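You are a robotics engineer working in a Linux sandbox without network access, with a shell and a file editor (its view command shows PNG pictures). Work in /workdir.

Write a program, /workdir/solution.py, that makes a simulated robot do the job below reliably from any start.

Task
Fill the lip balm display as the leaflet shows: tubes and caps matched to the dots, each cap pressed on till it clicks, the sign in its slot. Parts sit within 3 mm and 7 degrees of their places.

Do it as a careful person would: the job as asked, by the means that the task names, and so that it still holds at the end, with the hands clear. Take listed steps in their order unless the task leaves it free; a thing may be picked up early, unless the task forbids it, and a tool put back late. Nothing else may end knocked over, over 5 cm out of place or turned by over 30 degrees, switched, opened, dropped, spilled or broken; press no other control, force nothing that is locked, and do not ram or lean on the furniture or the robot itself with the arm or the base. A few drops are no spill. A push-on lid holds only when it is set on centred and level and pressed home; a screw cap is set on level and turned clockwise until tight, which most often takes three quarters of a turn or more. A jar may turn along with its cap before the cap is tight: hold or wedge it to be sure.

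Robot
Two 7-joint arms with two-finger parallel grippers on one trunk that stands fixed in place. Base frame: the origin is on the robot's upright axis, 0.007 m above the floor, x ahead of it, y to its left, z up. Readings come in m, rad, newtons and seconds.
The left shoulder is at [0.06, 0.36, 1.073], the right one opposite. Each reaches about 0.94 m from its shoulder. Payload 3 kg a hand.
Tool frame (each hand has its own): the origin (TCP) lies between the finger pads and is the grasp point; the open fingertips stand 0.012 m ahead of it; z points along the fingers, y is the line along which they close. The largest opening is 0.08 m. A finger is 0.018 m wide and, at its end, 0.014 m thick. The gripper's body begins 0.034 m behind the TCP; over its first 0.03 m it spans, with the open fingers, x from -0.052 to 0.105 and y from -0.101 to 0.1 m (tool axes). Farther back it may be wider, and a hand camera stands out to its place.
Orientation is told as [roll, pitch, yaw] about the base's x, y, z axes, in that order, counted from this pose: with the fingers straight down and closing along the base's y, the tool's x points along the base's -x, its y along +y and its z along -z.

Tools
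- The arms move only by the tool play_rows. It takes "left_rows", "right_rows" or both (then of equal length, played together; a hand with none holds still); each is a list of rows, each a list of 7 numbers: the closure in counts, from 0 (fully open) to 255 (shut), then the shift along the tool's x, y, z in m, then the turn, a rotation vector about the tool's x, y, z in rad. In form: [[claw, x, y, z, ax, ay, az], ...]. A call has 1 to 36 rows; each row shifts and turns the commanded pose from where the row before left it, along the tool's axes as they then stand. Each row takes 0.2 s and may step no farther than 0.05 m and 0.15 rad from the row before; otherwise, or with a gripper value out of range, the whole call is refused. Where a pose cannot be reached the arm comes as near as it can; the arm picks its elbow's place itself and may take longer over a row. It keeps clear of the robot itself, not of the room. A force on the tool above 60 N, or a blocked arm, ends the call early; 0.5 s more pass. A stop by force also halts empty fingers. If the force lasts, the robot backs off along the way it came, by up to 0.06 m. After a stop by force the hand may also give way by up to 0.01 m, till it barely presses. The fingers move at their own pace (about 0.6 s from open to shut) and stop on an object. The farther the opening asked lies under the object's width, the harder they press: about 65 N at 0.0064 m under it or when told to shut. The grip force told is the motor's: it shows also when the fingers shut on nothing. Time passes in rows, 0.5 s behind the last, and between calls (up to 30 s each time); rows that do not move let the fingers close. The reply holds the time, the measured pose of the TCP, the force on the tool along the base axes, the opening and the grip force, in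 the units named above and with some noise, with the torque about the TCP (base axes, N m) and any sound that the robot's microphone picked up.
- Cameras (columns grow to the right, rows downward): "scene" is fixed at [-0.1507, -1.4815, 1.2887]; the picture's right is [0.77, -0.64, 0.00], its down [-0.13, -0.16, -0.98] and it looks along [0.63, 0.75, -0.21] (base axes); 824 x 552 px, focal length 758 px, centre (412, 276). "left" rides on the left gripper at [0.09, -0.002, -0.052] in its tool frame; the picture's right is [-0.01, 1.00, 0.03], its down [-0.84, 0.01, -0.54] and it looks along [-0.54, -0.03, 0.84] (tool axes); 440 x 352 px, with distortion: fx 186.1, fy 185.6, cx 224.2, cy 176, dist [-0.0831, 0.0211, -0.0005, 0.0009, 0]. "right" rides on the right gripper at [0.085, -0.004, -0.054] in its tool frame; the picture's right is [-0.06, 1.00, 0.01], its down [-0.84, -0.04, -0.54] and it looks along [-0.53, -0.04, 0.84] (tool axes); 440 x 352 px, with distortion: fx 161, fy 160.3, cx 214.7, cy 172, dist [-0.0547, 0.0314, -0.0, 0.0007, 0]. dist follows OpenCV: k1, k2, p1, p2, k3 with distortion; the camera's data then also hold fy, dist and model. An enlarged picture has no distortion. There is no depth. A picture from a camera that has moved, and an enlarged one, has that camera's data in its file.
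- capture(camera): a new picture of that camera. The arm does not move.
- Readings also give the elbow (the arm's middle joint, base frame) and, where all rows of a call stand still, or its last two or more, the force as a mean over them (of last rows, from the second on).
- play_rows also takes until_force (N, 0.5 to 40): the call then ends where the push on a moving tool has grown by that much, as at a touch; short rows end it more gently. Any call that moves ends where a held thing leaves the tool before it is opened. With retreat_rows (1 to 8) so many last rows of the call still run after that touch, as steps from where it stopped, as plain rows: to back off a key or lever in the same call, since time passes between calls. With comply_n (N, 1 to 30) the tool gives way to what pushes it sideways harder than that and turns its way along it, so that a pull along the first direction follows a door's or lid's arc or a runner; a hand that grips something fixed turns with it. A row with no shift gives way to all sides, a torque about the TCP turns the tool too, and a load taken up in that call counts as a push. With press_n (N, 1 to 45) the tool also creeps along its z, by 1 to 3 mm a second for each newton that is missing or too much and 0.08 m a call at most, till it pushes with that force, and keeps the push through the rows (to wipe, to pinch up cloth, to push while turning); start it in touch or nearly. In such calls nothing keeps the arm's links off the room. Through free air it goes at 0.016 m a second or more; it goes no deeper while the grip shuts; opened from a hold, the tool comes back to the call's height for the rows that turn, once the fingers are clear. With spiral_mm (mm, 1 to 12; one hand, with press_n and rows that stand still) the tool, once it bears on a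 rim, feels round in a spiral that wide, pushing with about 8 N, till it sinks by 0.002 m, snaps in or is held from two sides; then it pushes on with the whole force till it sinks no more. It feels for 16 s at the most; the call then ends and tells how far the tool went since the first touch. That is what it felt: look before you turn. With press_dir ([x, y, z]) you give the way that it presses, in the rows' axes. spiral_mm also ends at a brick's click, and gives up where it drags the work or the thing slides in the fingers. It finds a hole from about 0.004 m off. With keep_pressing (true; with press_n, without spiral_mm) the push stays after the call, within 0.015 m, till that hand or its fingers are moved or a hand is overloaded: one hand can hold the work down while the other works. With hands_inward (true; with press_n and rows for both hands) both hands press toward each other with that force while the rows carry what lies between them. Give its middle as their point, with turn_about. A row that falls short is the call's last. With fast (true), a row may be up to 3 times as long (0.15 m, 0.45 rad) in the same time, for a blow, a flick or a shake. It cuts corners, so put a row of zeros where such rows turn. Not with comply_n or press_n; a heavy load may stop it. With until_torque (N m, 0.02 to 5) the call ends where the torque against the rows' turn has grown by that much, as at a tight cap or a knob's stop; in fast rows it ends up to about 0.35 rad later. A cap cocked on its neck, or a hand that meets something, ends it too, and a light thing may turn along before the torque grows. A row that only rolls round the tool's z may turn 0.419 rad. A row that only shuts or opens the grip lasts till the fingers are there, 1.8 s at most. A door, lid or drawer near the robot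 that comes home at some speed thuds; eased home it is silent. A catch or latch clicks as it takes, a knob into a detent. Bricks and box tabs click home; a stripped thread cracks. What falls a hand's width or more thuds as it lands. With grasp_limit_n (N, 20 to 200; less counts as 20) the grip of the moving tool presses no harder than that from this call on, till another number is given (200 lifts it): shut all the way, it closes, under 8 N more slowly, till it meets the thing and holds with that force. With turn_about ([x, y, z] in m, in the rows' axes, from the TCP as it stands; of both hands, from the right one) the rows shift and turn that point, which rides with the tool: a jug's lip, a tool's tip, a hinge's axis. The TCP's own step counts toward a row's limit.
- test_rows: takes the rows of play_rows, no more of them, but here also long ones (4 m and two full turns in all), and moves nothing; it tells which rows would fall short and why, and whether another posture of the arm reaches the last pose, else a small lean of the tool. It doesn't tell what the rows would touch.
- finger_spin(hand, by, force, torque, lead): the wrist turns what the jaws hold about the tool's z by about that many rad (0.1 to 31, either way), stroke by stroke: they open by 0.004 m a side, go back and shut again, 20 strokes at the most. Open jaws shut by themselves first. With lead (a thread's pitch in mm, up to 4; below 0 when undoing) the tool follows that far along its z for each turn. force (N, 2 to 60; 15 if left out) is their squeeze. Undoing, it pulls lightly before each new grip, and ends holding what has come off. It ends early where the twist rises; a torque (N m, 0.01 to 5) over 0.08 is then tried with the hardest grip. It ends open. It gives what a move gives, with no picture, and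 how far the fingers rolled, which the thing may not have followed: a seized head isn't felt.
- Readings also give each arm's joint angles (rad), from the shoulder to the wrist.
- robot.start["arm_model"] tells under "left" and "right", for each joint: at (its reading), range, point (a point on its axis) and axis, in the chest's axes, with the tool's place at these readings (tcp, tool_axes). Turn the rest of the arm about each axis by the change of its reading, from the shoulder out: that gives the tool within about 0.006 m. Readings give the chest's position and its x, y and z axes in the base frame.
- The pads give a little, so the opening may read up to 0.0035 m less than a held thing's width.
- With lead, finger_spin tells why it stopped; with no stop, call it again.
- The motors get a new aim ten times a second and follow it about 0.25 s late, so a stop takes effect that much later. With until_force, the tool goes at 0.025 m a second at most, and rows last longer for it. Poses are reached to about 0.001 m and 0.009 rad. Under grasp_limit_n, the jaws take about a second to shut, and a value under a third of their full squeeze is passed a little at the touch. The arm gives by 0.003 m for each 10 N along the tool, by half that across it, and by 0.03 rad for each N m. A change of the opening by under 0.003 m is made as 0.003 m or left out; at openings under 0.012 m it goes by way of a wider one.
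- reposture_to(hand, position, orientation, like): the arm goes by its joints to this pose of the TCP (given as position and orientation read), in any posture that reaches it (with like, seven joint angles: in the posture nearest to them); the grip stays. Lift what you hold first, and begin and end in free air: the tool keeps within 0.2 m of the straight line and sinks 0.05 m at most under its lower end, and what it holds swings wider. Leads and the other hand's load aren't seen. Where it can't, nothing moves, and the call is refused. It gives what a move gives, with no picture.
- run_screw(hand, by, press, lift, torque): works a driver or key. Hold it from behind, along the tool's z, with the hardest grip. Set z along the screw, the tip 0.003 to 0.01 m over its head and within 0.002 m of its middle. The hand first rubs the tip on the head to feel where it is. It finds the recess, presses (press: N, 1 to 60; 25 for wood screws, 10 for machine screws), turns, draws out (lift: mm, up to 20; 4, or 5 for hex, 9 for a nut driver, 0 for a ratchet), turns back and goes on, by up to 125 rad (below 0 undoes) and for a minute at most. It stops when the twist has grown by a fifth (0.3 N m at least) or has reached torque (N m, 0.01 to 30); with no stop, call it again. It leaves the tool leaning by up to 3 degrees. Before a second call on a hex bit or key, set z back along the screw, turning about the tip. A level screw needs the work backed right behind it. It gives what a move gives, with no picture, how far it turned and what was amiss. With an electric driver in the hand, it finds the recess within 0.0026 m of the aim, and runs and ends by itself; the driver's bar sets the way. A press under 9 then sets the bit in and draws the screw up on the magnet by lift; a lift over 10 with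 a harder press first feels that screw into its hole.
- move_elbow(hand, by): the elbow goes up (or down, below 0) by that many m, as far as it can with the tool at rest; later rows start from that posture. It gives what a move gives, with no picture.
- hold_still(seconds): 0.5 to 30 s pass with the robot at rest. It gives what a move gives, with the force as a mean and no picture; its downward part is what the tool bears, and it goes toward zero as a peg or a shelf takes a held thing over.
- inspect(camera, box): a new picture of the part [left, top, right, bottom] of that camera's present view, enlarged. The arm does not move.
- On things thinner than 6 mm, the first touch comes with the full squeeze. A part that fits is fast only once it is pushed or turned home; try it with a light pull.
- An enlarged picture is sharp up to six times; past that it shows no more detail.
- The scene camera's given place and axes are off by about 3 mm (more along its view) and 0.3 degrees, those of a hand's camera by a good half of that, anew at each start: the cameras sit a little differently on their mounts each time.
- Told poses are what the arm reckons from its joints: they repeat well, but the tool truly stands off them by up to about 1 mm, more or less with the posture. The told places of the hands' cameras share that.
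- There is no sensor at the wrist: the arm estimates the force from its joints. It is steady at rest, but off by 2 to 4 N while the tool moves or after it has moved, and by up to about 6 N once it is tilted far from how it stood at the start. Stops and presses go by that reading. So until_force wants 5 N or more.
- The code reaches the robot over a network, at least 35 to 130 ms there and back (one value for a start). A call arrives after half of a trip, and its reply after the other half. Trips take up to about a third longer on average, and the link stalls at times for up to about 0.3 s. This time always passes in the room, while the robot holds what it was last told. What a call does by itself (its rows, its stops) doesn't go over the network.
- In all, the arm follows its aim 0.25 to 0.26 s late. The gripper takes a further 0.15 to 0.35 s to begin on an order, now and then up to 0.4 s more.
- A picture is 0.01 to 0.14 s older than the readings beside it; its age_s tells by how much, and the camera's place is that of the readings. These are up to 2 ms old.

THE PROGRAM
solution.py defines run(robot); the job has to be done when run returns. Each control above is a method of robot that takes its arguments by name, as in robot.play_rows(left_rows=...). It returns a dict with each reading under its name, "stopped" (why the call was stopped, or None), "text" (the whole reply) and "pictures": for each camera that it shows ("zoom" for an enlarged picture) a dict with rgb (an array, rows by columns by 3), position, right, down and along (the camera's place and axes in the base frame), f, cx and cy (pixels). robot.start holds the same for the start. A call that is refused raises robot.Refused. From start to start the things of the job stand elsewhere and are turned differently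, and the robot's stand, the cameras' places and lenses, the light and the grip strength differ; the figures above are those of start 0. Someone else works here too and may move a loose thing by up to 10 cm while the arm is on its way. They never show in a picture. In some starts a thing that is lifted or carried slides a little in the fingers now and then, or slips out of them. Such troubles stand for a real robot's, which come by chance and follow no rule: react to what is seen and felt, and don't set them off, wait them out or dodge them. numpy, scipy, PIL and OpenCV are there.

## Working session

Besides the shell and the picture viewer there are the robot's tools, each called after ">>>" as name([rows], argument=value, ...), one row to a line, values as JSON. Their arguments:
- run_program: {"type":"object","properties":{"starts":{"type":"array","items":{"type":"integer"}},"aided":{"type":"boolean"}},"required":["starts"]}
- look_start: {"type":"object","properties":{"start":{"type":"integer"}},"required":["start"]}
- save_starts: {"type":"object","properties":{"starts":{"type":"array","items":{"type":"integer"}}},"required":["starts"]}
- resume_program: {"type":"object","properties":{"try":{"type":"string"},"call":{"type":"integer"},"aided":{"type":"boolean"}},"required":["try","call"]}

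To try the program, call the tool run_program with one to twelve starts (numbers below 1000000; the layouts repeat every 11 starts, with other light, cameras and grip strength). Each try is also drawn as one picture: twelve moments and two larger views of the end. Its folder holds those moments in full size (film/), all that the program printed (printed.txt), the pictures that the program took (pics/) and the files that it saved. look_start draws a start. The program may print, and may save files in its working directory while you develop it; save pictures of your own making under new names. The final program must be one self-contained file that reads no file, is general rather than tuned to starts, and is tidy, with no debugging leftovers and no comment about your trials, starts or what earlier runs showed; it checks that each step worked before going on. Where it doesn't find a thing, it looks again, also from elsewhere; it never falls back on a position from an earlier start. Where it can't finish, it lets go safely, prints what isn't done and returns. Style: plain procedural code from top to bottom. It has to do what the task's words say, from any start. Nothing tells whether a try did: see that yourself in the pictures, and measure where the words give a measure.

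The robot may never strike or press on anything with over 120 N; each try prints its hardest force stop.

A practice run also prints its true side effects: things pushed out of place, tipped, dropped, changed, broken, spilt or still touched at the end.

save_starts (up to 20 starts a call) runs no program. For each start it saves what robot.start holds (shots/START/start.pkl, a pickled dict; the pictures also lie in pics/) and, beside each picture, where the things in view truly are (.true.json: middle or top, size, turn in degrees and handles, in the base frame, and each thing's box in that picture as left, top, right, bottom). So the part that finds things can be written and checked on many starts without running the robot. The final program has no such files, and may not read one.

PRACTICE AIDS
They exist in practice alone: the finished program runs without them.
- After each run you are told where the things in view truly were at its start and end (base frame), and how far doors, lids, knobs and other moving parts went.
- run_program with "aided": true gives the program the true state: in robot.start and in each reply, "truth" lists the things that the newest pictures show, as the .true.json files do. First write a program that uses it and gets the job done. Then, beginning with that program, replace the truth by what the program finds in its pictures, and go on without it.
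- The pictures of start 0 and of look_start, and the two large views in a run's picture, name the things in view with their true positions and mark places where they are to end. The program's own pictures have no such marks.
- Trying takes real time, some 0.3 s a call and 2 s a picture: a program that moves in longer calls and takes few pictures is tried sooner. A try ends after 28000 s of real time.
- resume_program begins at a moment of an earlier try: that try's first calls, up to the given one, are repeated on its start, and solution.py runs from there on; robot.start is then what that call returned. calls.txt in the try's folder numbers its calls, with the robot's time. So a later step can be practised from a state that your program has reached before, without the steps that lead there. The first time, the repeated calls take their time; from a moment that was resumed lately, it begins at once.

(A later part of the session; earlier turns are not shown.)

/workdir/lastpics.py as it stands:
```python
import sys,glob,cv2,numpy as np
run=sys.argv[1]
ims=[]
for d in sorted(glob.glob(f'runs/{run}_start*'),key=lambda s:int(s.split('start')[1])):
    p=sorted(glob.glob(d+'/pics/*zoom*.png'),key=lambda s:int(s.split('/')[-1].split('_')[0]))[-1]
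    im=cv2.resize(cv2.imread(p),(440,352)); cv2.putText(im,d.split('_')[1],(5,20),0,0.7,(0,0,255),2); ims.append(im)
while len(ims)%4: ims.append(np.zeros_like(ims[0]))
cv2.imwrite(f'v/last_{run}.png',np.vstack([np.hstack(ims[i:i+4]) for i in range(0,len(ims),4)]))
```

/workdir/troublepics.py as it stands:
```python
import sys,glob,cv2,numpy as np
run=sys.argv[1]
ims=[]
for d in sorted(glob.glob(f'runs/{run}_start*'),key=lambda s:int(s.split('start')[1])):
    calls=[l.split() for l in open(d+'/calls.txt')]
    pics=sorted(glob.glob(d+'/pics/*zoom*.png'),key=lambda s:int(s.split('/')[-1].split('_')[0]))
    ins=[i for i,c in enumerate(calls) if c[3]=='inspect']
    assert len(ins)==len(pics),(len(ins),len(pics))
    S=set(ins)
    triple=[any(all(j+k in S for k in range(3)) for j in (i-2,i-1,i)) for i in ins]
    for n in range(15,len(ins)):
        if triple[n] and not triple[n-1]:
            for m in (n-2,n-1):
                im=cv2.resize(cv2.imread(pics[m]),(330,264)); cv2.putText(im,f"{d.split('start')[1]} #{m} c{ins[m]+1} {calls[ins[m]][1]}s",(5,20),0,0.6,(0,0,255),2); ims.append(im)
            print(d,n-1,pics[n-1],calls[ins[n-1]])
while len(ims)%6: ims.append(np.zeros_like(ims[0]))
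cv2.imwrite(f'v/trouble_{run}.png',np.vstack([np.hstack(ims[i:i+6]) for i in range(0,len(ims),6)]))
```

>>> run_program(starts=[80,81,82,83,84,85,86,87,88,89,90], aided=false)

```text
start 80: the program ran to its end; ended at 758 s after 469 calls; force stops 0; side effects: none; picture: runs/051_start80/film.png
truly, at the start (base frame, m): lip balm display stand middle [0.766, 0.146, 0.768], turned -104.0 degrees; open lip balm tube middle [0.812, 0.296, 0.77], turned -9.0 degrees; open lip balm tube middle [0.797, 0.347, 0.77], turned -14.0 degrees; open lip balm tube middle [0.758, 0.278, 0.77], turned -57.0 degrees; open lip balm tube middle [0.796, 0.375, 0.77], turned 63.0 degrees; open lip balm tube middle [0.716, 0.385, 0.77], turned -31.0 degrees; open lip balm tube middle [0.73, 0.328, 0.77], turned 132.0 degrees; open lip balm tube middle [0.793, 0.423, 0.77], turned -102.0 degrees; header sign middle [0.866, -0.101, 0.781], turned 105.0 degrees; lip balm cap middle [0.749, -0.086, 0.75], turned -110.0 degrees; lip balm cap middle [0.838, -0.078, 0.75], turned 151.0 degrees; lip balm cap middle [0.827, -0.112, 0.75], turned -169.0 degrees; lip balm cap middle [0.825, -0.033, 0.75], turned -74.0 degrees; lip balm cap middle [0.755, -0.155, 0.75], turned 165.0 degrees; lip balm cap middle [0.83, -0.15, 0.75], turned 38.0 degrees; lip balm cap middle [0.742, -0.056, 0.75], turned 103.0 degrees
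truly, at the end (base frame, m): lip balm display stand middle [0.766, 0.146, 0.768], turned -104.0 degrees; open lip balm tube middle [0.79, 0.203, 0.795], turned 10.0 degrees; open lip balm tube middle [0.781, 0.163, 0.795], turned 6.0 degrees; open lip balm tube middle [0.771, 0.123, 0.795], turned -67.0 degrees; open lip balm tube middle [0.761, 0.084, 0.795], turned 44.0 degrees; open lip balm tube middle [0.746, 0.193, 0.781], turned -1.0 degrees; open lip balm tube middle [0.736, 0.153, 0.781], turned -168.0 degrees; open lip balm tube middle [0.726, 0.113, 0.781], turned -52.0 degrees; header sign middle [0.81, 0.135, 0.819], turned 76.0 degrees; lip balm cap middle [0.79, 0.203, 0.821], turned -106.0 degrees; lip balm cap middle [0.781, 0.163, 0.821], turned 127.0 degrees; lip balm cap middle [0.771, 0.123, 0.821], turned -167.0 degrees; lip balm cap middle [0.761, 0.084, 0.821], turned -62.0 degrees; lip balm cap middle [0.746, 0.193, 0.807], turned -136.0 degrees; lip balm cap middle [0.736, 0.153, 0.807], turned 11.0 degrees; lip balm cap middle [0.726, 0.113, 0.807], turned 154.0 degrees
Trouble: the blue cap is no longer between the fingers
The display is filled.

start 81: the program ran to its end; ended at 589 s after 405 calls; force stops 0; side effects: none; picture: runs/051_start81/film.png
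truly, at the start (base frame, m): lip balm display stand middle [0.789, -0.059, 0.768], turned -88.0 degrees; open lip balm tube middle [0.775, 0.138, 0.77], turned 13.0 degrees; open lip balm tube middle [0.836, 0.194, 0.77], turned -87.0 degrees; open lip balm tube middle [0.835, 0.128, 0.77], turned 104.0 degrees; open lip balm tube middle [0.791, 0.224, 0.77], turned 121.0 degrees; open lip balm tube middle [0.826, 0.099, 0.77], turned -141.0 degrees; open lip balm tube middle [0.846, 0.243, 0.77], turned 126.0 degrees; open lip balm tube middle [0.747, 0.11, 0.77], turned 33.0 degrees; header sign middle [0.851, -0.303, 0.781], turned 84.0 degrees; lip balm cap middle [0.784, -0.276, 0.75], turned 54.0 degrees; lip balm cap middle [0.774, -0.344, 0.75], turned -77.0 degrees; lip balm cap middle [0.73, -0.301, 0.75], turned -96.0 degrees; lip balm cap middle [0.737, -0.222, 0.75], turned -64.0 degrees; lip balm cap middle [0.724, -0.357, 0.75], turned 82.0 degrees; lip balm cap middle [0.783, -0.385, 0.75], turned 115.0 degrees; lip balm cap middle [0.807, -0.226, 0.75], turned 74.0 degrees
truly, at the end (base frame, m): lip balm display stand middle [0.789, -0.059, 0.768], turned -88.0 degrees; open lip balm tube middle [0.796, 0.002, 0.795], turned -17.0 degrees; open lip balm tube middle [0.797, -0.039, 0.795], turned -148.0 degrees; open lip balm tube middle [0.8, -0.079, 0.795], turned 134.0 degrees; open lip balm tube middle [0.801, -0.12, 0.795], turned 140.0 degrees; open lip balm tube middle [0.756, -0.02, 0.781], turned -92.0 degrees; open lip balm tube middle [0.757, -0.06, 0.781], turned 116.0 degrees; open lip balm tube middle [0.759, -0.102, 0.781], turned 43.0 degrees; header sign middle [0.834, -0.057, 0.819], turned 93.0 degrees; lip balm cap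 middle [0.796, 0.002, 0.821], turned 84.0 degrees; lip balm cap middle [0.797, -0.039, 0.821], turned 3.0 degrees; lip balm cap middle [0.8, -0.079, 0.821], turned -96.0 degrees; lip balm cap middle [0.801, -0.12, 0.821], turned -63.0 degrees; lip balm cap middle [0.756, -0.02, 0.807], turned 33.0 degrees; lip balm cap middle [0.757, -0.06, 0.807], turned 115.0 degrees; lip balm cap middle [0.759, -0.102, 0.807], turned 164.0 degrees
The display is filled.

start 82: the program ran to its end; ended at 634 s after 429 calls; force stops 0; side effects: none; picture: runs/051_start82/film.png
truly, at the start (base frame, m): lip balm display stand middle [0.806, 0.038, 0.778], turned -108.0 degrees; open lip balm tube middle [0.803, 0.223, 0.781], turned 99.0 degrees; open lip balm tube middle [0.753, 0.185, 0.781], turned -32.0 degrees; open lip balm tube middle [0.806, 0.336, 0.781], turned 117.0 degrees; open lip balm tube middle [0.824, 0.18, 0.781], turned 97.0 degrees; open lip balm tube middle [0.745, 0.255, 0.781], turned 178.0 degrees; open lip balm tube middle [0.826, 0.277, 0.781], turned -143.0 degrees; open lip balm tube middle [0.766, 0.303, 0.781], turned -157.0 degrees; header sign middle [0.865, -0.219, 0.792], turned 90.0 degrees; lip balm cap middle [0.793, -0.163, 0.76], turned -117.0 degrees; lip balm cap middle [0.821, -0.142, 0.76], turned 30.0 degrees; lip balm cap middle [0.801, -0.25, 0.76], turned -165.0 degrees; lip balm cap middle [0.746, -0.151, 0.76], turned -77.0 degrees; lip balm cap middle [0.727, -0.203, 0.76], turned -132.0 degrees; lip balm cap middle [0.82, -0.297, 0.76], turned 11.0 degrees; lip balm cap middle [0.756, -0.264, 0.76], turned -61.0 degrees
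truly, at the end (base frame, m): lip balm display stand middle [0.806, 0.038, 0.778], turned -108.0 degrees; open lip balm tube middle [0.835, 0.093, 0.806], turned 99.0 degrees; open lip balm tube middle [0.822, 0.055, 0.806], turned 49.0 degrees; open lip balm tube middle [0.809, 0.016, 0.806], turned 108.0 degrees; open lip balm tube middle [0.796, -0.023, 0.806], turned 47.0 degrees; open lip balm tube middle [0.789, 0.087, 0.792], turned -142.0 degrees; open lip balm tube middle [0.776, 0.048, 0.792], turned -83.0 degrees; open lip balm tube middle [0.763, 0.009, 0.792], turned -97.0 degrees; header sign middle [0.85, 0.024, 0.83], turned 72.0 degrees; lip balm cap middle [0.835, 0.093, 0.832], turned -17.0 degrees; lip balm cap middle [0.822, 0.055, 0.832], turned 120.0 degrees; lip balm cap middle [0.809, 0.016, 0.832], turned -156.0 degrees; lip balm cap middle [0.796, -0.023, 0.832], turned -95.0 degrees; lip balm cap middle [0.789, 0.087, 0.818], turned -174.0 degrees; lip balm cap middle [0.776, 0.048, 0.818], turned -39.0 degrees; lip balm cap middle [0.763, 0.009, 0.818], turned -91.0 degrees
The display is filled.

start 83: the program ran to its end; ended at 724 s after 442 calls; force stops 0; side effects: none; picture: runs/051_start83/film.png
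truly, at the start (base frame, m): lip balm display stand middle [0.785, 0.104, 0.767], turned -103.0 degrees; open lip balm tube middle [0.808, 0.308, 0.77], turned -42.0 degrees; open lip balm tube middle [0.805, 0.412, 0.77], turned 148.0 degrees; open lip balm tube middle [0.729, 0.369, 0.77], turned 146.0 degrees; open lip balm tube middle [0.801, 0.278, 0.77], turned -171.0 degrees; open lip balm tube middle [0.73, 0.318, 0.77], turned -125.0 degrees; open lip balm tube middle [0.734, 0.42, 0.77], turned -43.0 degrees; open lip balm tube middle [0.775, 0.385, 0.77], turned 174.0 degrees; header sign middle [0.887, -0.112, 0.781], turned 93.0 degrees; lip balm cap middle [0.825, -0.069, 0.748], turned -64.0 degrees; lip balm cap middle [0.753, -0.18, 0.748], turned -54.0 degrees; lip balm cap middle [0.779, -0.103, 0.748], turned 154.0 degrees; lip balm cap middle [0.803, -0.04, 0.748], turned 104.0 degrees; lip balm cap middle [0.751, -0.061, 0.748], turned 144.0 degrees; lip balm cap middle [0.812, -0.178, 0.748], turned -101.0 degrees; lip balm cap middle [0.806, -0.125, 0.748], turned -167.0 degrees
truly, at the end (base frame, m): lip balm display stand middle [0.785, 0.104, 0.767], turned -103.0 degrees; open lip balm tube middle [0.809, 0.164, 0.796], turned 18.0 degrees; open lip balm tube middle [0.799, 0.123, 0.796], turned 77.0 degrees; open lip balm tube middle [0.79, 0.081, 0.796], turned 96.0 degrees; open lip balm tube middle [0.78, 0.041, 0.796], turned 179.0 degrees; open lip balm tube middle [0.763, 0.153, 0.781], turned 95.0 degrees; open lip balm tube middle [0.753, 0.112, 0.781], turned 7.0 degrees; open lip balm tube middle [0.743, 0.071, 0.781], turned -133.0 degrees; header sign middle [0.83, 0.095, 0.821], turned 77.0 degrees; lip balm cap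 middle [0.809, 0.164, 0.823], turned 78.0 degrees; lip balm cap middle [0.799, 0.123, 0.823], turned 54.0 degrees; lip balm cap middle [0.79, 0.081, 0.823], turned -157.0 degrees; lip balm cap middle [0.78, 0.041, 0.823], turned 134.0 degrees; lip balm cap middle [0.763, 0.153, 0.808], turned 126.0 degrees; lip balm cap middle [0.753, 0.112, 0.808], turned -127.0 degrees; lip balm cap middle [0.743, 0.071, 0.808], turned 173.0 degrees
The display is filled.

start 84: the program ran to its end; ended at 616 s after 404 calls; force stops 0; side effects: none; picture: runs/051_start84/film.png
truly, at the start (base frame, m): lip balm display stand middle [0.779, -0.002, 0.771], turned -77.0 degrees; open lip balm tube middle [0.77, 0.301, 0.773], turned 19.0 degrees; open lip balm tube middle [0.832, 0.223, 0.773], turned 135.0 degrees; open lip balm tube middle [0.816, 0.263, 0.773], turned -124.0 degrees; open lip balm tube middle [0.769, 0.25, 0.773], turned -51.0 degrees; open lip balm tube middle [0.763, 0.222, 0.773], turned 151.0 degrees; open lip balm tube middle [0.83, 0.172, 0.773], turned 88.0 degrees; open lip balm tube middle [0.817, 0.306, 0.773], turned 150.0 degrees; header sign middle [0.881, -0.231, 0.785], turned 88.0 degrees; lip balm cap middle [0.725, -0.225, 0.752], turned -6.0 degrees; lip balm cap middle [0.723, -0.276, 0.752], turned -68.0 degrees; lip balm cap middle [0.75, -0.15, 0.752], turned -78.0 degrees; lip balm cap middle [0.796, -0.292, 0.752], turned 21.0 degrees; lip balm cap middle [0.813, -0.269, 0.752], turned 102.0 degrees; lip balm cap middle [0.806, -0.15, 0.752], turned -61.0 degrees; lip balm cap middle [0.8, -0.19, 0.752], turned -128.0 degrees
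truly, at the end (base frame, m): lip balm display stand middle [0.78, -0.002, 0.771], turned -77.0 degrees; open lip balm tube middle [0.775, 0.063, 0.8], turned 48.0 degrees; open lip balm tube middle [0.785, 0.021, 0.8], turned 155.0 degrees; open lip balm tube middle [0.794, -0.021, 0.8], turned -65.0 degrees; open lip balm tube middle [0.805, -0.063, 0.8], turned 9.0 degrees; open lip balm tube middle [0.738, 0.032, 0.785], turned 41.0 degrees; open lip balm tube middle [0.747, -0.009, 0.785], turned 78.0 degrees; open lip balm tube middle [0.758, -0.051, 0.785], turned 108.0 degrees; header sign middle [0.825, 0.008, 0.825], turned 103.0 degrees; lip balm cap middle [0.775, 0.063, 0.827], turned -6.0 degrees; lip balm cap middle [0.785, 0.021, 0.827], turned -57.0 degrees; lip balm cap middle [0.794, -0.021, 0.827], turned -78.0 degrees; lip balm cap middle [0.805, -0.063, 0.827], turned 31.0 degrees; lip balm cap middle [0.738, 0.032, 0.812], turned 73.0 degrees; lip balm cap middle [0.747, -0.009, 0.812], turned -130.0 degrees; lip balm cap middle [0.758, -0.051, 0.812], turned -109.0 degrees
The display is filled.

start 85: the program ran to its end; ended at 862 s after 541 calls; force stops 0; side effects: none; picture: runs/051_start85/film.png
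truly, at the start (base frame, m): lip balm display stand middle [0.806, 0.076, 0.766], turned -69.0 degrees; open lip balm tube middle [0.74, 0.222, 0.769], turned -2.0 degrees; open lip balm tube middle [0.805, 0.33, 0.769], turned -77.0 degrees; open lip balm tube middle [0.77, 0.25, 0.769], turned 163.0 degrees; open lip balm tube middle [0.813, 0.268, 0.769], turned 147.0 degrees; open lip balm tube middle [0.8, 0.209, 0.769], turned 143.0 degrees; open lip balm tube middle [0.82, 0.298, 0.769], turned -81.0 degrees; open lip balm tube middle [0.778, 0.302, 0.769], turned -102.0 degrees; header sign middle [0.904, -0.167, 0.78], turned 93.0 degrees; lip balm cap middle [0.76, -0.21, 0.748], turned 176.0 degrees; lip balm cap middle [0.819, -0.114, 0.748], turned 91.0 degrees; lip balm cap middle [0.837, -0.27, 0.748], turned 179.0 degrees; lip balm cap middle [0.802, -0.196, 0.748], turned -119.0 degrees; lip balm cap middle [0.75, -0.171, 0.748], turned -117.0 degrees; lip balm cap middle [0.823, -0.169, 0.748], turned -154.0 degrees; lip balm cap middle [0.754, -0.133, 0.748], turned 101.0 degrees
truly, at the end (base frame, m): lip balm display stand middle [0.806, 0.076, 0.766], turned -69.0 degrees; open lip balm tube middle [0.793, 0.136, 0.794], turned 99.0 degrees; open lip balm tube middle [0.808, 0.098, 0.794], turned -7.0 degrees; open lip balm tube middle [0.822, 0.06, 0.794], turned 139.0 degrees; open lip balm tube middle [0.837, 0.022, 0.794], turned -153.0 degrees; open lip balm tube middle [0.763, 0.102, 0.78], turned 44.0 degrees; open lip balm tube middle [0.777, 0.065, 0.78], turned -60.0 degrees; open lip balm tube middle [0.792, 0.027, 0.78], turned -119.0 degrees; header sign middle [0.848, 0.091, 0.818], turned 111.0 degrees; lip balm cap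 middle [0.793, 0.136, 0.819], turned -115.0 degrees; lip balm cap middle [0.808, 0.098, 0.819], turned -158.0 degrees; lip balm cap middle [0.822, 0.06, 0.819], turned -140.0 degrees; lip balm cap middle [0.837, 0.022, 0.819], turned -148.0 degrees; lip balm cap middle [0.763, 0.102, 0.806], turned -157.0 degrees; lip balm cap middle [0.777, 0.065, 0.806], turned -134.0 degrees; lip balm cap middle [0.792, 0.027, 0.806], turned 101.0 degrees
Trouble: the yellow tube is no longer between the fingers
Trouble: the pink tube is no longer between the fingers
Trouble: the hand met something on its way down to the pink tube
The display is filled.

start 86: the program ran to its end; ended at 691 s after 449 calls; force stops 0; side effects: none; picture: runs/051_start86/film.png
truly, at the start (base frame, m): lip balm display stand middle [0.779, -0.052, 0.782], turned -107.0 degrees; open lip balm tube middle [0.823, 0.117, 0.785], turned 73.0 degrees; open lip balm tube middle [0.763, 0.122, 0.785], turned 154.0 degrees; open lip balm tube middle [0.835, 0.266, 0.785], turned 154.0 degrees; open lip balm tube middle [0.813, 0.24, 0.785], turned -121.0 degrees; open lip balm tube middle [0.767, 0.267, 0.785], turned 63.0 degrees; open lip balm tube middle [0.767, 0.196, 0.785], turned -86.0 degrees; open lip balm tube middle [0.839, 0.15, 0.785], turned -178.0 degrees; header sign middle [0.838, -0.284, 0.796], turned 80.0 degrees; lip balm cap middle [0.707, -0.257, 0.763], turned -56.0 degrees; lip balm cap middle [0.796, -0.34, 0.763], turned -27.0 degrees; lip balm cap middle [0.727, -0.3, 0.763], turned -110.0 degrees; lip balm cap middle [0.777, -0.196, 0.763], turned -134.0 degrees; lip balm cap middle [0.798, -0.259, 0.763], turned 153.0 degrees; lip balm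 cap middle [0.766, -0.301, 0.763], turned 96.0 degrees; lip balm cap middle [0.722, -0.204, 0.763], turned -75.0 degrees
truly, at the end (base frame, m): lip balm display stand middle [0.779, -0.052, 0.782], turned -107.0 degrees; open lip balm tube middle [0.806, 0.006, 0.811], turned 13.0 degrees; open lip balm tube middle [0.795, -0.034, 0.811], turned 154.0 degrees; open lip balm tube middle [0.783, -0.075, 0.811], turned 124.0 degrees; open lip balm tube middle [0.771, -0.115, 0.811], turned -141.0 degrees; open lip balm tube middle [0.759, -0.002, 0.796], turned 93.0 degrees; open lip balm tube middle [0.748, -0.043, 0.796], turned -16.0 degrees; open lip balm tube middle [0.736, -0.083, 0.796], turned -118.0 degrees; header sign middle [0.824, -0.066, 0.836], turned 74.0 degrees; lip balm cap middle [0.806, 0.006, 0.837], turned -96.0 degrees; lip balm cap middle [0.795, -0.034, 0.837], turned 20.0 degrees; lip balm cap middle [0.783, -0.075, 0.837], turned -79.0 degrees; lip balm cap middle [0.771, -0.115, 0.837], turned -14.0 degrees; lip balm cap middle [0.759, -0.002, 0.823], turned 134.0 degrees; lip balm cap middle [0.748, -0.043, 0.823], turned 86.0 degrees; lip balm cap middle [0.736, -0.083, 0.823], turned -115.0 degrees
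Trouble: the stand is not seen
Trouble: the stand is not seen
The display is filled.

start 87: the program ran to its end; ended at 622 s after 410 calls; force stops 0; side effects: none; picture: runs/051_start87/film.png
truly, at the start (base frame, m): lip balm display stand middle [0.777, 0.019, 0.777], turned -93.0 degrees; open lip balm tube middle [0.769, 0.311, 0.779], turned -154.0 degrees; open lip balm tube middle [0.834, 0.335, 0.779], turned 172.0 degrees; open lip balm tube middle [0.822, 0.212, 0.779], turned 94.0 degrees; open lip balm tube middle [0.747, 0.257, 0.779], turned -43.0 degrees; open lip balm tube middle [0.744, 0.222, 0.779], turned -17.0 degrees; open lip balm tube middle [0.831, 0.26, 0.779], turned -1.0 degrees; open lip balm tube middle [0.806, 0.181, 0.779], turned -158.0 degrees; header sign middle [0.897, -0.224, 0.791], turned 91.0 degrees; lip balm cap middle [0.802, -0.211, 0.757], turned 132.0 degrees; lip balm cap middle [0.738, -0.256, 0.757], turned -71.0 degrees; lip balm cap middle [0.802, -0.267, 0.757], turned 45.0 degrees; lip balm cap middle [0.733, -0.165, 0.757], turned 13.0 degrees; lip balm cap middle [0.808, -0.296, 0.757], turned 85.0 degrees; lip balm cap middle [0.801, -0.166, 0.757], turned -36.0 degrees; lip balm cap middle [0.747, -0.214, 0.757], turned -36.0 degrees
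truly, at the end (base frame, m): lip balm display stand middle [0.777, 0.019, 0.777], turned -93.0 degrees; open lip balm tube middle [0.79, 0.083, 0.806], turned -123.0 degrees; open lip balm tube middle [0.789, 0.041, 0.806], turned 172.0 degrees; open lip balm tube middle [0.786, -0.003, 0.806], turned 134.0 degrees; open lip balm tube middle [0.784, -0.046, 0.806], turned -33.0 degrees; open lip balm tube middle [0.746, 0.065, 0.791], turned -137.0 degrees; open lip balm tube middle [0.743, 0.021, 0.791], turned 68.0 degrees; open lip balm tube middle [0.741, -0.022, 0.791], turned 151.0 degrees; header sign middle [0.825, 0.016, 0.832], turned 87.0 degrees; lip balm cap middle [0.79, 0.083, 0.834], turned 162.0 degrees; lip balm cap middle [0.789, 0.041, 0.834], turned -65.0 degrees; lip balm cap middle [0.786, -0.003, 0.834], turned 167.0 degrees; lip balm cap middle [0.784, -0.046, 0.834], turned 5.0 degrees; lip balm cap middle [0.746, 0.065, 0.819], turned 64.0 degrees; lip balm cap middle [0.743, 0.021, 0.819], turned -46.0 degrees; lip balm cap middle [0.741, -0.022, 0.819], turned -66.0 degrees
Trouble: the orange cap is not under the hand
The display is filled.

start 88: the program ran to its end; ended at 526 s after 366 calls; force stops 0; side effects: none; picture: runs/051_start88/film.png
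truly, at the start (base frame, m): lip balm display stand middle [0.767, -0.03, 0.771], turned -112.0 degrees; open lip balm tube middle [0.774, 0.243, 0.773], turned -137.0 degrees; open lip balm tube middle [0.762, 0.142, 0.773], turned -21.0 degrees; open lip balm tube middle [0.752, 0.208, 0.773], turned -92.0 degrees; open lip balm tube middle [0.822, 0.182, 0.773], turned -41.0 degrees; open lip balm tube middle [0.851, 0.2, 0.773], turned 37.0 degrees; open lip balm tube middle [0.821, 0.139, 0.773], turned 179.0 degrees; open lip balm tube middle [0.846, 0.29, 0.773], turned -151.0 degrees; header sign middle [0.831, -0.288, 0.785], turned 85.0 degrees; lip balm cap middle [0.778, -0.325, 0.752], turned -119.0 degrees; lip balm cap middle [0.763, -0.206, 0.752], turned -35.0 degrees; lip balm cap middle [0.713, -0.217, 0.752], turned 14.0 degrees; lip balm cap middle [0.74, -0.354, 0.752], turned -17.0 degrees; lip balm cap middle [0.777, -0.242, 0.752], turned 148.0 degrees; lip balm cap middle [0.698, -0.308, 0.752], turned -150.0 degrees; lip balm cap middle [0.693, -0.27, 0.752], turned -51.0 degrees
truly, at the end (base frame, m): lip balm display stand middle [0.767, -0.03, 0.771], turned -112.0 degrees; open lip balm tube middle [0.801, 0.026, 0.8], turned -87.0 degrees; open lip balm tube middle [0.784, -0.014, 0.8], turned -32.0 degrees; open lip balm tube middle [0.768, -0.053, 0.8], turned -102.0 degrees; open lip balm tube middle [0.752, -0.093, 0.8], turned -161.0 degrees; open lip balm tube middle [0.753, 0.022, 0.785], turned 27.0 degrees; open lip balm tube middle [0.737, -0.017, 0.785], turned -121.0 degrees; open lip balm tube middle [0.72, -0.056, 0.785], turned -101.0 degrees; header sign middle [0.812, -0.048, 0.825], turned 68.0 degrees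; lip balm cap middle [0.801, 0.026, 0.827], turned -119.0 degrees; lip balm cap middle [0.784, -0.014, 0.827], turned 43.0 degrees; lip balm cap middle [0.768, -0.053, 0.827], turned 24.0 degrees; lip balm cap middle [0.752, -0.093, 0.827], turned -5.0 degrees; lip balm cap middle [0.753, 0.022, 0.812], turned 158.0 degrees; lip balm cap middle [0.737, -0.017, 0.812], turned 160.0 degrees; lip balm cap middle [0.72, -0.056, 0.812], turned -89.0 degrees
The display is filled.

start 89: the program ran to its end; ended at 664 s after 440 calls; force stops 0; side effects: none; picture: runs/051_start89/film.png
truly, at the start (base frame, m): lip balm display stand middle [0.787, -0.039, 0.786], turned -98.0 degrees; open lip balm tube middle [0.794, 0.172, 0.789], turned 98.0 degrees; open lip balm tube middle [0.839, 0.158, 0.789], turned -33.0 degrees; open lip balm tube middle [0.757, 0.129, 0.789], turned 79.0 degrees; open lip balm tube middle [0.818, 0.133, 0.789], turned 124.0 degrees; open lip balm tube middle [0.829, 0.277, 0.789], turned -45.0 degrees; open lip balm tube middle [0.846, 0.187, 0.789], turned 54.0 degrees; open lip balm tube middle [0.782, 0.236, 0.789], turned -155.0 degrees; header sign middle [0.872, -0.28, 0.8], turned 86.0 degrees; lip balm cap middle [0.733, -0.292, 0.768], turned -12.0 degrees; lip balm cap middle [0.793, -0.263, 0.768], turned 147.0 degrees; lip balm cap middle [0.815, -0.284, 0.768], turned -39.0 degrees; lip balm cap middle [0.801, -0.331, 0.768], turned -44.0 degrees; lip balm cap middle [0.812, -0.215, 0.768], turned 47.0 degrees; lip balm cap middle [0.741, -0.205, 0.768], turned -52.0 degrees; lip balm cap middle [0.751, -0.338, 0.768], turned 105.0 degrees
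truly, at the end (base frame, m): lip balm display stand middle [0.789, -0.039, 0.786], turned -98.0 degrees; open lip balm tube middle [0.807, 0.021, 0.814], turned 118.0 degrees; open lip balm tube middle [0.802, -0.02, 0.814], turned -142.0 degrees; open lip balm tube middle [0.796, -0.06, 0.814], turned 99.0 degrees; open lip balm tube middle [0.79, -0.102, 0.814], turned 94.0 degrees; open lip balm tube middle [0.763, 0.007, 0.8], turned -5.0 degrees; open lip balm tube middle [0.757, -0.035, 0.8], turned -95.0 degrees; open lip balm tube middle [0.752, -0.076, 0.8], turned 126.0 degrees; header sign middle [0.835, -0.046, 0.839], turned 82.0 degrees; lip balm cap middle [0.807, 0.021, 0.84], turned -32.0 degrees; lip balm cap middle [0.802, -0.02, 0.84], turned -143.0 degrees; lip balm cap middle [0.796, -0.06, 0.84], turned 52.0 degrees; lip balm cap middle [0.79, -0.102, 0.84], turned -23.0 degrees; lip balm cap middle [0.763, 0.007, 0.826], turned 107.0 degrees; lip balm cap middle [0.757, -0.035, 0.826], turned -67.0 degrees; lip balm cap middle [0.752, -0.076, 0.826], turned 85.0 degrees
Trouble: the purple tube is no longer between the fingers
The display is filled.

start 90: the program ran to its end; ended at 665 s after 445 calls; force stops 0; side effects: none; picture: runs/051_start90/film.png
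truly, at the start (base frame, m): lip balm display stand middle [0.781, -0.066, 0.779], turned -86.0 degrees; open lip balm tube middle [0.831, 0.206, 0.781], turned 36.0 degrees; open lip balm tube middle [0.777, 0.201, 0.781], turned 22.0 degrees; open lip balm tube middle [0.752, 0.128, 0.781], turned -92.0 degrees; open lip balm tube middle [0.762, 0.245, 0.781], turned 90.0 degrees; open lip balm tube middle [0.836, 0.166, 0.781], turned -56.0 degrees; open lip balm tube middle [0.872, 0.232, 0.781], turned 47.0 degrees; open lip balm tube middle [0.841, 0.094, 0.781], turned 68.0 degrees; header sign middle [0.871, -0.317, 0.793], turned 85.0 degrees; lip balm cap middle [0.804, -0.244, 0.759], turned -143.0 degrees; lip balm cap middle [0.784, -0.379, 0.759], turned 60.0 degrees; lip balm cap middle [0.734, -0.291, 0.759], turned 77.0 degrees; lip balm cap middle [0.789, -0.289, 0.759], turned 2.0 degrees; lip balm cap middle [0.762, -0.337, 0.759], turned 62.0 degrees; lip balm cap middle [0.76, -0.252, 0.759], turned 116.0 degrees; lip balm cap middle [0.813, -0.33, 0.759], turned -159.0 degrees
truly, at the end (base frame, m): lip balm display stand middle [0.78, -0.066, 0.779], turned -86.0 degrees; open lip balm tube middle [0.787, 0.0, 0.808], turned -44.0 degrees; open lip balm tube middle [0.789, -0.043, 0.808], turned 31.0 degrees; open lip balm tube middle [0.792, -0.086, 0.808], turned -92.0 degrees; open lip balm tube middle [0.794, -0.131, 0.808], turned 103.0 degrees; open lip balm tube middle [0.744, -0.024, 0.793], turned -16.0 degrees; open lip balm tube middle [0.747, -0.068, 0.793], turned 37.0 degrees; open lip balm tube middle [0.749, -0.111, 0.793], turned 148.0 degrees; header sign middle [0.825, -0.063, 0.834], turned 94.0 degrees; lip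 balm cap middle [0.787, 0.0, 0.836], turned 73.0 degrees; lip balm cap middle [0.789, -0.043, 0.836], turned 149.0 degrees; lip balm cap middle [0.792, -0.086, 0.836], turned 96.0 degrees; lip balm cap middle [0.794, -0.131, 0.836], turned 73.0 degrees; lip balm cap middle [0.744, -0.024, 0.821], turned 32.0 degrees; lip balm cap middle [0.747, -0.068, 0.821], turned 106.0 degrees; lip balm cap middle [0.749, -0.111, 0.821], turned -139.0 degrees
Trouble: the green tube is no longer between the fingers
The display is filled.
```

```bash
cd /workdir && cmp solution.py plain_B.py && echo same; wc -l solution.py; python3 lastpics.py 051; python3 troublepics.py 051; ls; ls v | tail -20
```

```text
same
2284 solution.py
runs/051_start80 55 runs/051_start80/pics/231_zoom.png ['196', '302.2', 's', 'inspect']
runs/051_start80 102 runs/051_start80/pics/409_zoom.png ['362', '563.2', 's', 'inspect']
runs/051_start85 25 runs/051_start85/pics/077_zoom.png ['62', '87.9', 's', 'inspect']
runs/051_start85 87 runs/051_start85/pics/346_zoom.png ['303', '470.6', 's', 'inspect']
runs/051_start85 101 runs/051_start85/pics/378_zoom.png ['333', '522.1', 's', 'inspect']
runs/051_start85 115 runs/051_start85/pics/406_zoom.png ['359', '564.8', 's', 'inspect']
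runs/051_start86 94 runs/051_start86/pics/421_zoom.png ['375', '585.9', 's', 'inspect']
runs/051_start86 108 runs/051_start86/pics/450_zoom.png ['403', '625.7', 's', 'inspect']
runs/051_start87 41 runs/051_start87/pics/161_zoom.png ['134', '200.6', 's', 'inspect']
runs/051_start89 64 runs/051_start89/pics/268_zoom.png ['233', '342.1', 's', 'inspect']
runs/051_start89 78 runs/051_start89/pics/299_zoom.png ['261', '387.9', 's', 'inspect']
runs/051_start90 34 runs/051_start90/pics/127_zoom.png ['106', '155.5', 's', 'inspect']
__pycache__
b1.py
b_play.py
bf.sh
body.py
build.sh
core.py
dropset.py
e1.py
e2.py
ed.py
geo.py
lastpics.py
lg.sh
lib0.py
mkresume.py
mv.sh
off.py
pics
plain_A.py
plain_B.py
reach.py
runs
sheet.py
shots
signset.py
snap.py
solution.py
src
src_bak10
src_bak3
src_bak4
src_bak5
src_bak6
src_bak7
src_bak8
src_bak9
start0
summ.py
t_a.py
t_amp.py
t_cal.py
t_cap.py
t_col.py
t_dims.py
t_drop.py
t_find.py
t_flat.py
t_hand.py
t_hue.py
t_lean.py
t_ms.py
t_ms2.py
t_ms3.py
t_pad.py
t_pick.py
t_pink.py
t_plan.py
t_plan2.py
t_plan3.py
t_plan4.py
t_show.py
t_signoff.py
t_signplan.py
t_stand.py
t_survey.py
t_tmp.py
t_tmp2.py
t_wide.py
tl.py
troublepics.py
v
a.png
amp.png
b.png
core_new.py
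last_046.png
last_051.png
ms.png
o2.txt
q.pkl
scenes.png
trouble_046.png
trouble_051.png
worlds.pkl
worlds_021.pkl
worlds_022.pkl
```

View /workdir/v/last_051.png

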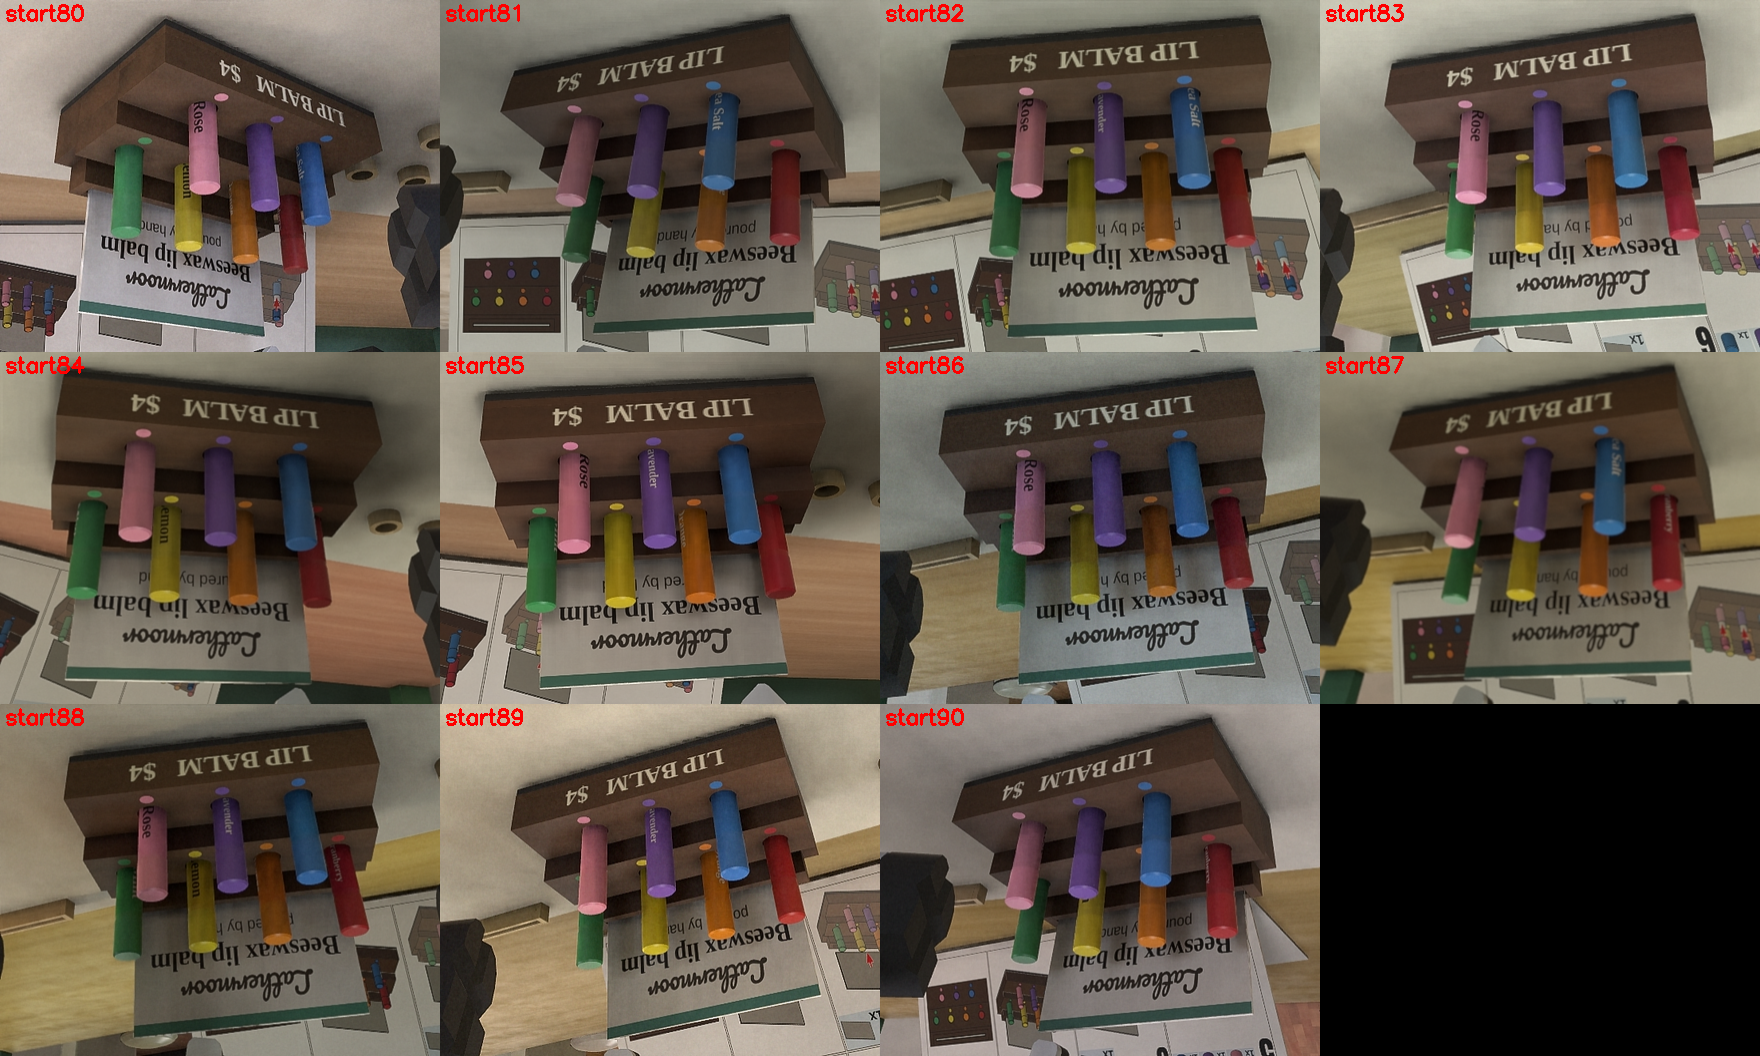

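View /workdir/v/trouble_051.png

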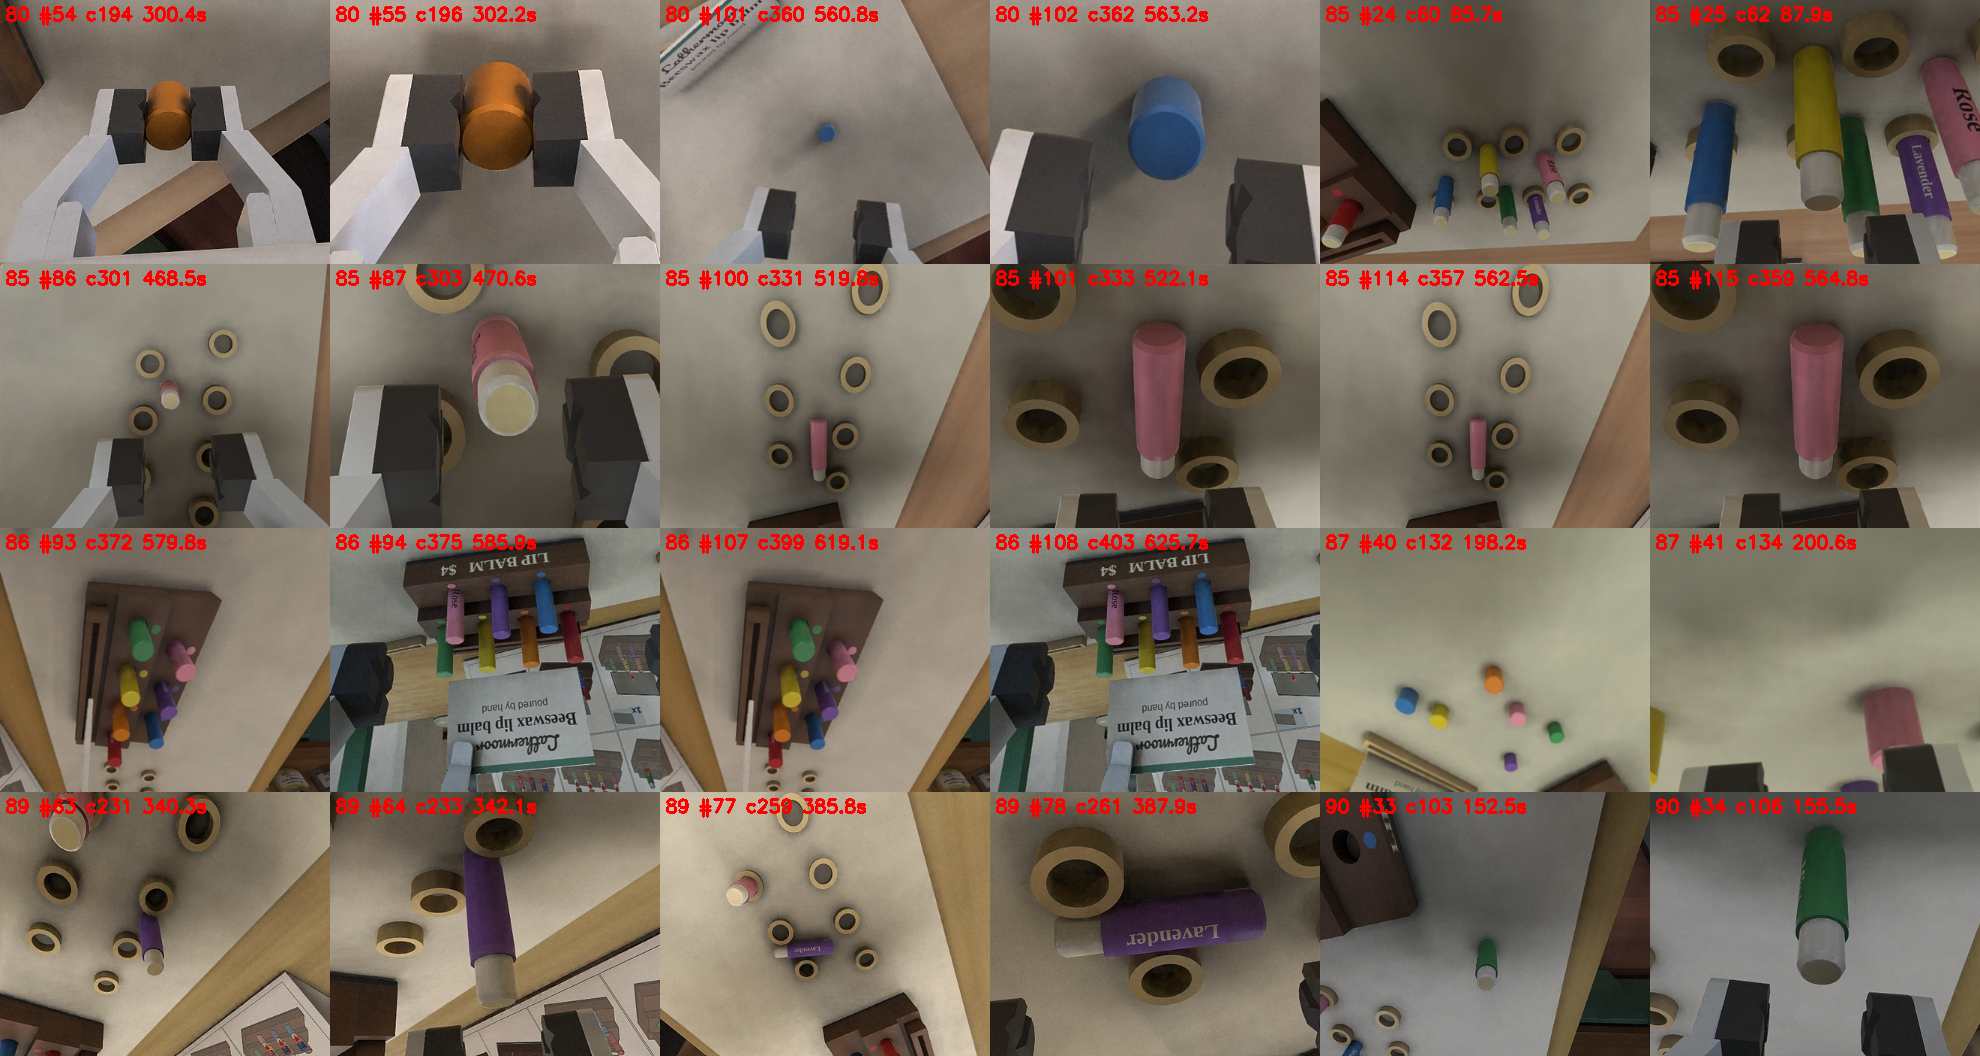

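```bash
cd /workdir && cat runs/051_start86/printed.txt; echo ------; cat runs/051_start87/printed.txt; echo -----; grep -n "is not seen" solution.py; sed -n 365,440p runs/051_start86/calls.txt | cut -c1-150
```

```text
Trouble: the stand is not seen
Trouble: the stand is not seen
The display is filled.
------
Trouble: the orange cap is not under the hand
The display is filled.
-----
1688:        raise RuntimeError("the stand is not seen")
1704:        raise RuntimeError(f"the {named(thing)} is not seen in its place")
1727:            raise RuntimeError(f"the {named(thing)} is not seen in the hand")
1881:        raise RuntimeError("the stand is not seen")
1904:        raise RuntimeError("the sign is not seen in the hand")
2039:        raise RuntimeError("the sign is not seen in its slot")
365 568.0 s play_rows
366 569.3 s play_rows
367 570.5 s play_rows
368 571.7 s play_rows
369 574.0 s play_rows
370 578.5 s play_rows
371 579.7 s play_rows
372 579.8 s inspect
373 581.7 s play_rows
374 585.8 s play_rows
375 585.9 s inspect
376 589.4 s play_rows
377 594.6 s play_rows
378 595.8 s play_rows
379 598.8 s play_rows
380 599.0 s inspect
381 599.1 s inspect
382 599.2 s inspect
383 603.0 s play_rows
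384 604.3 s play_rows
385 604.4 s inspect
386 604.5 s inspect
387 604.6 s inspect
388 607.1 s play_rows
389 607.2 s inspect
390 607.3 s inspect
391 607.5 s inspect
392 610.5 s play_rows
393 610.6 s inspect
394 610.7 s inspect
395 610.9 s inspect
396 613.9 s play_rows
397 617.8 s play_rows
398 619.0 s play_rows
399 619.1 s inspect
400 621.0 s play_rows
401 624.4 s play_rows
402 625.6 s play_rows
403 625.7 s inspect
404 629.2 s play_rows
405 634.5 s play_rows
406 635.7 s play_rows
407 638.7 s play_rows
408 639.9 s play_rows
409 640.1 s inspect
410 640.2 s inspect
411 640.6 s inspect
412 644.4 s play_rows
413 645.6 s play_rows
414 645.8 s inspect
415 645.9 s inspect
416 646.0 s inspect
417 649.1 s play_rows
418 649.2 s inspect
419 649.3 s inspect
420 649.4 s inspect
421 651.9 s play_rows
422 652.0 s inspect
423 652.1 s inspect
424 652.3 s inspect
425 655.4 s play_rows
426 659.2 s play_rows
427 659.4 s inspect
428 661.2 s play_rows
429 664.7 s play_rows
430 664.8 s inspect
431 666.5 s play_rows
432 666.6 s inspect
433 666.8 s inspect
434 668.0 s play_rows
435 669.3 s play_rows
436 670.5 s play_rows
437 670.6 s inspect
438 671.9 s play_rows
439 673.5 s play_rows
440 673.6 s inspect
```

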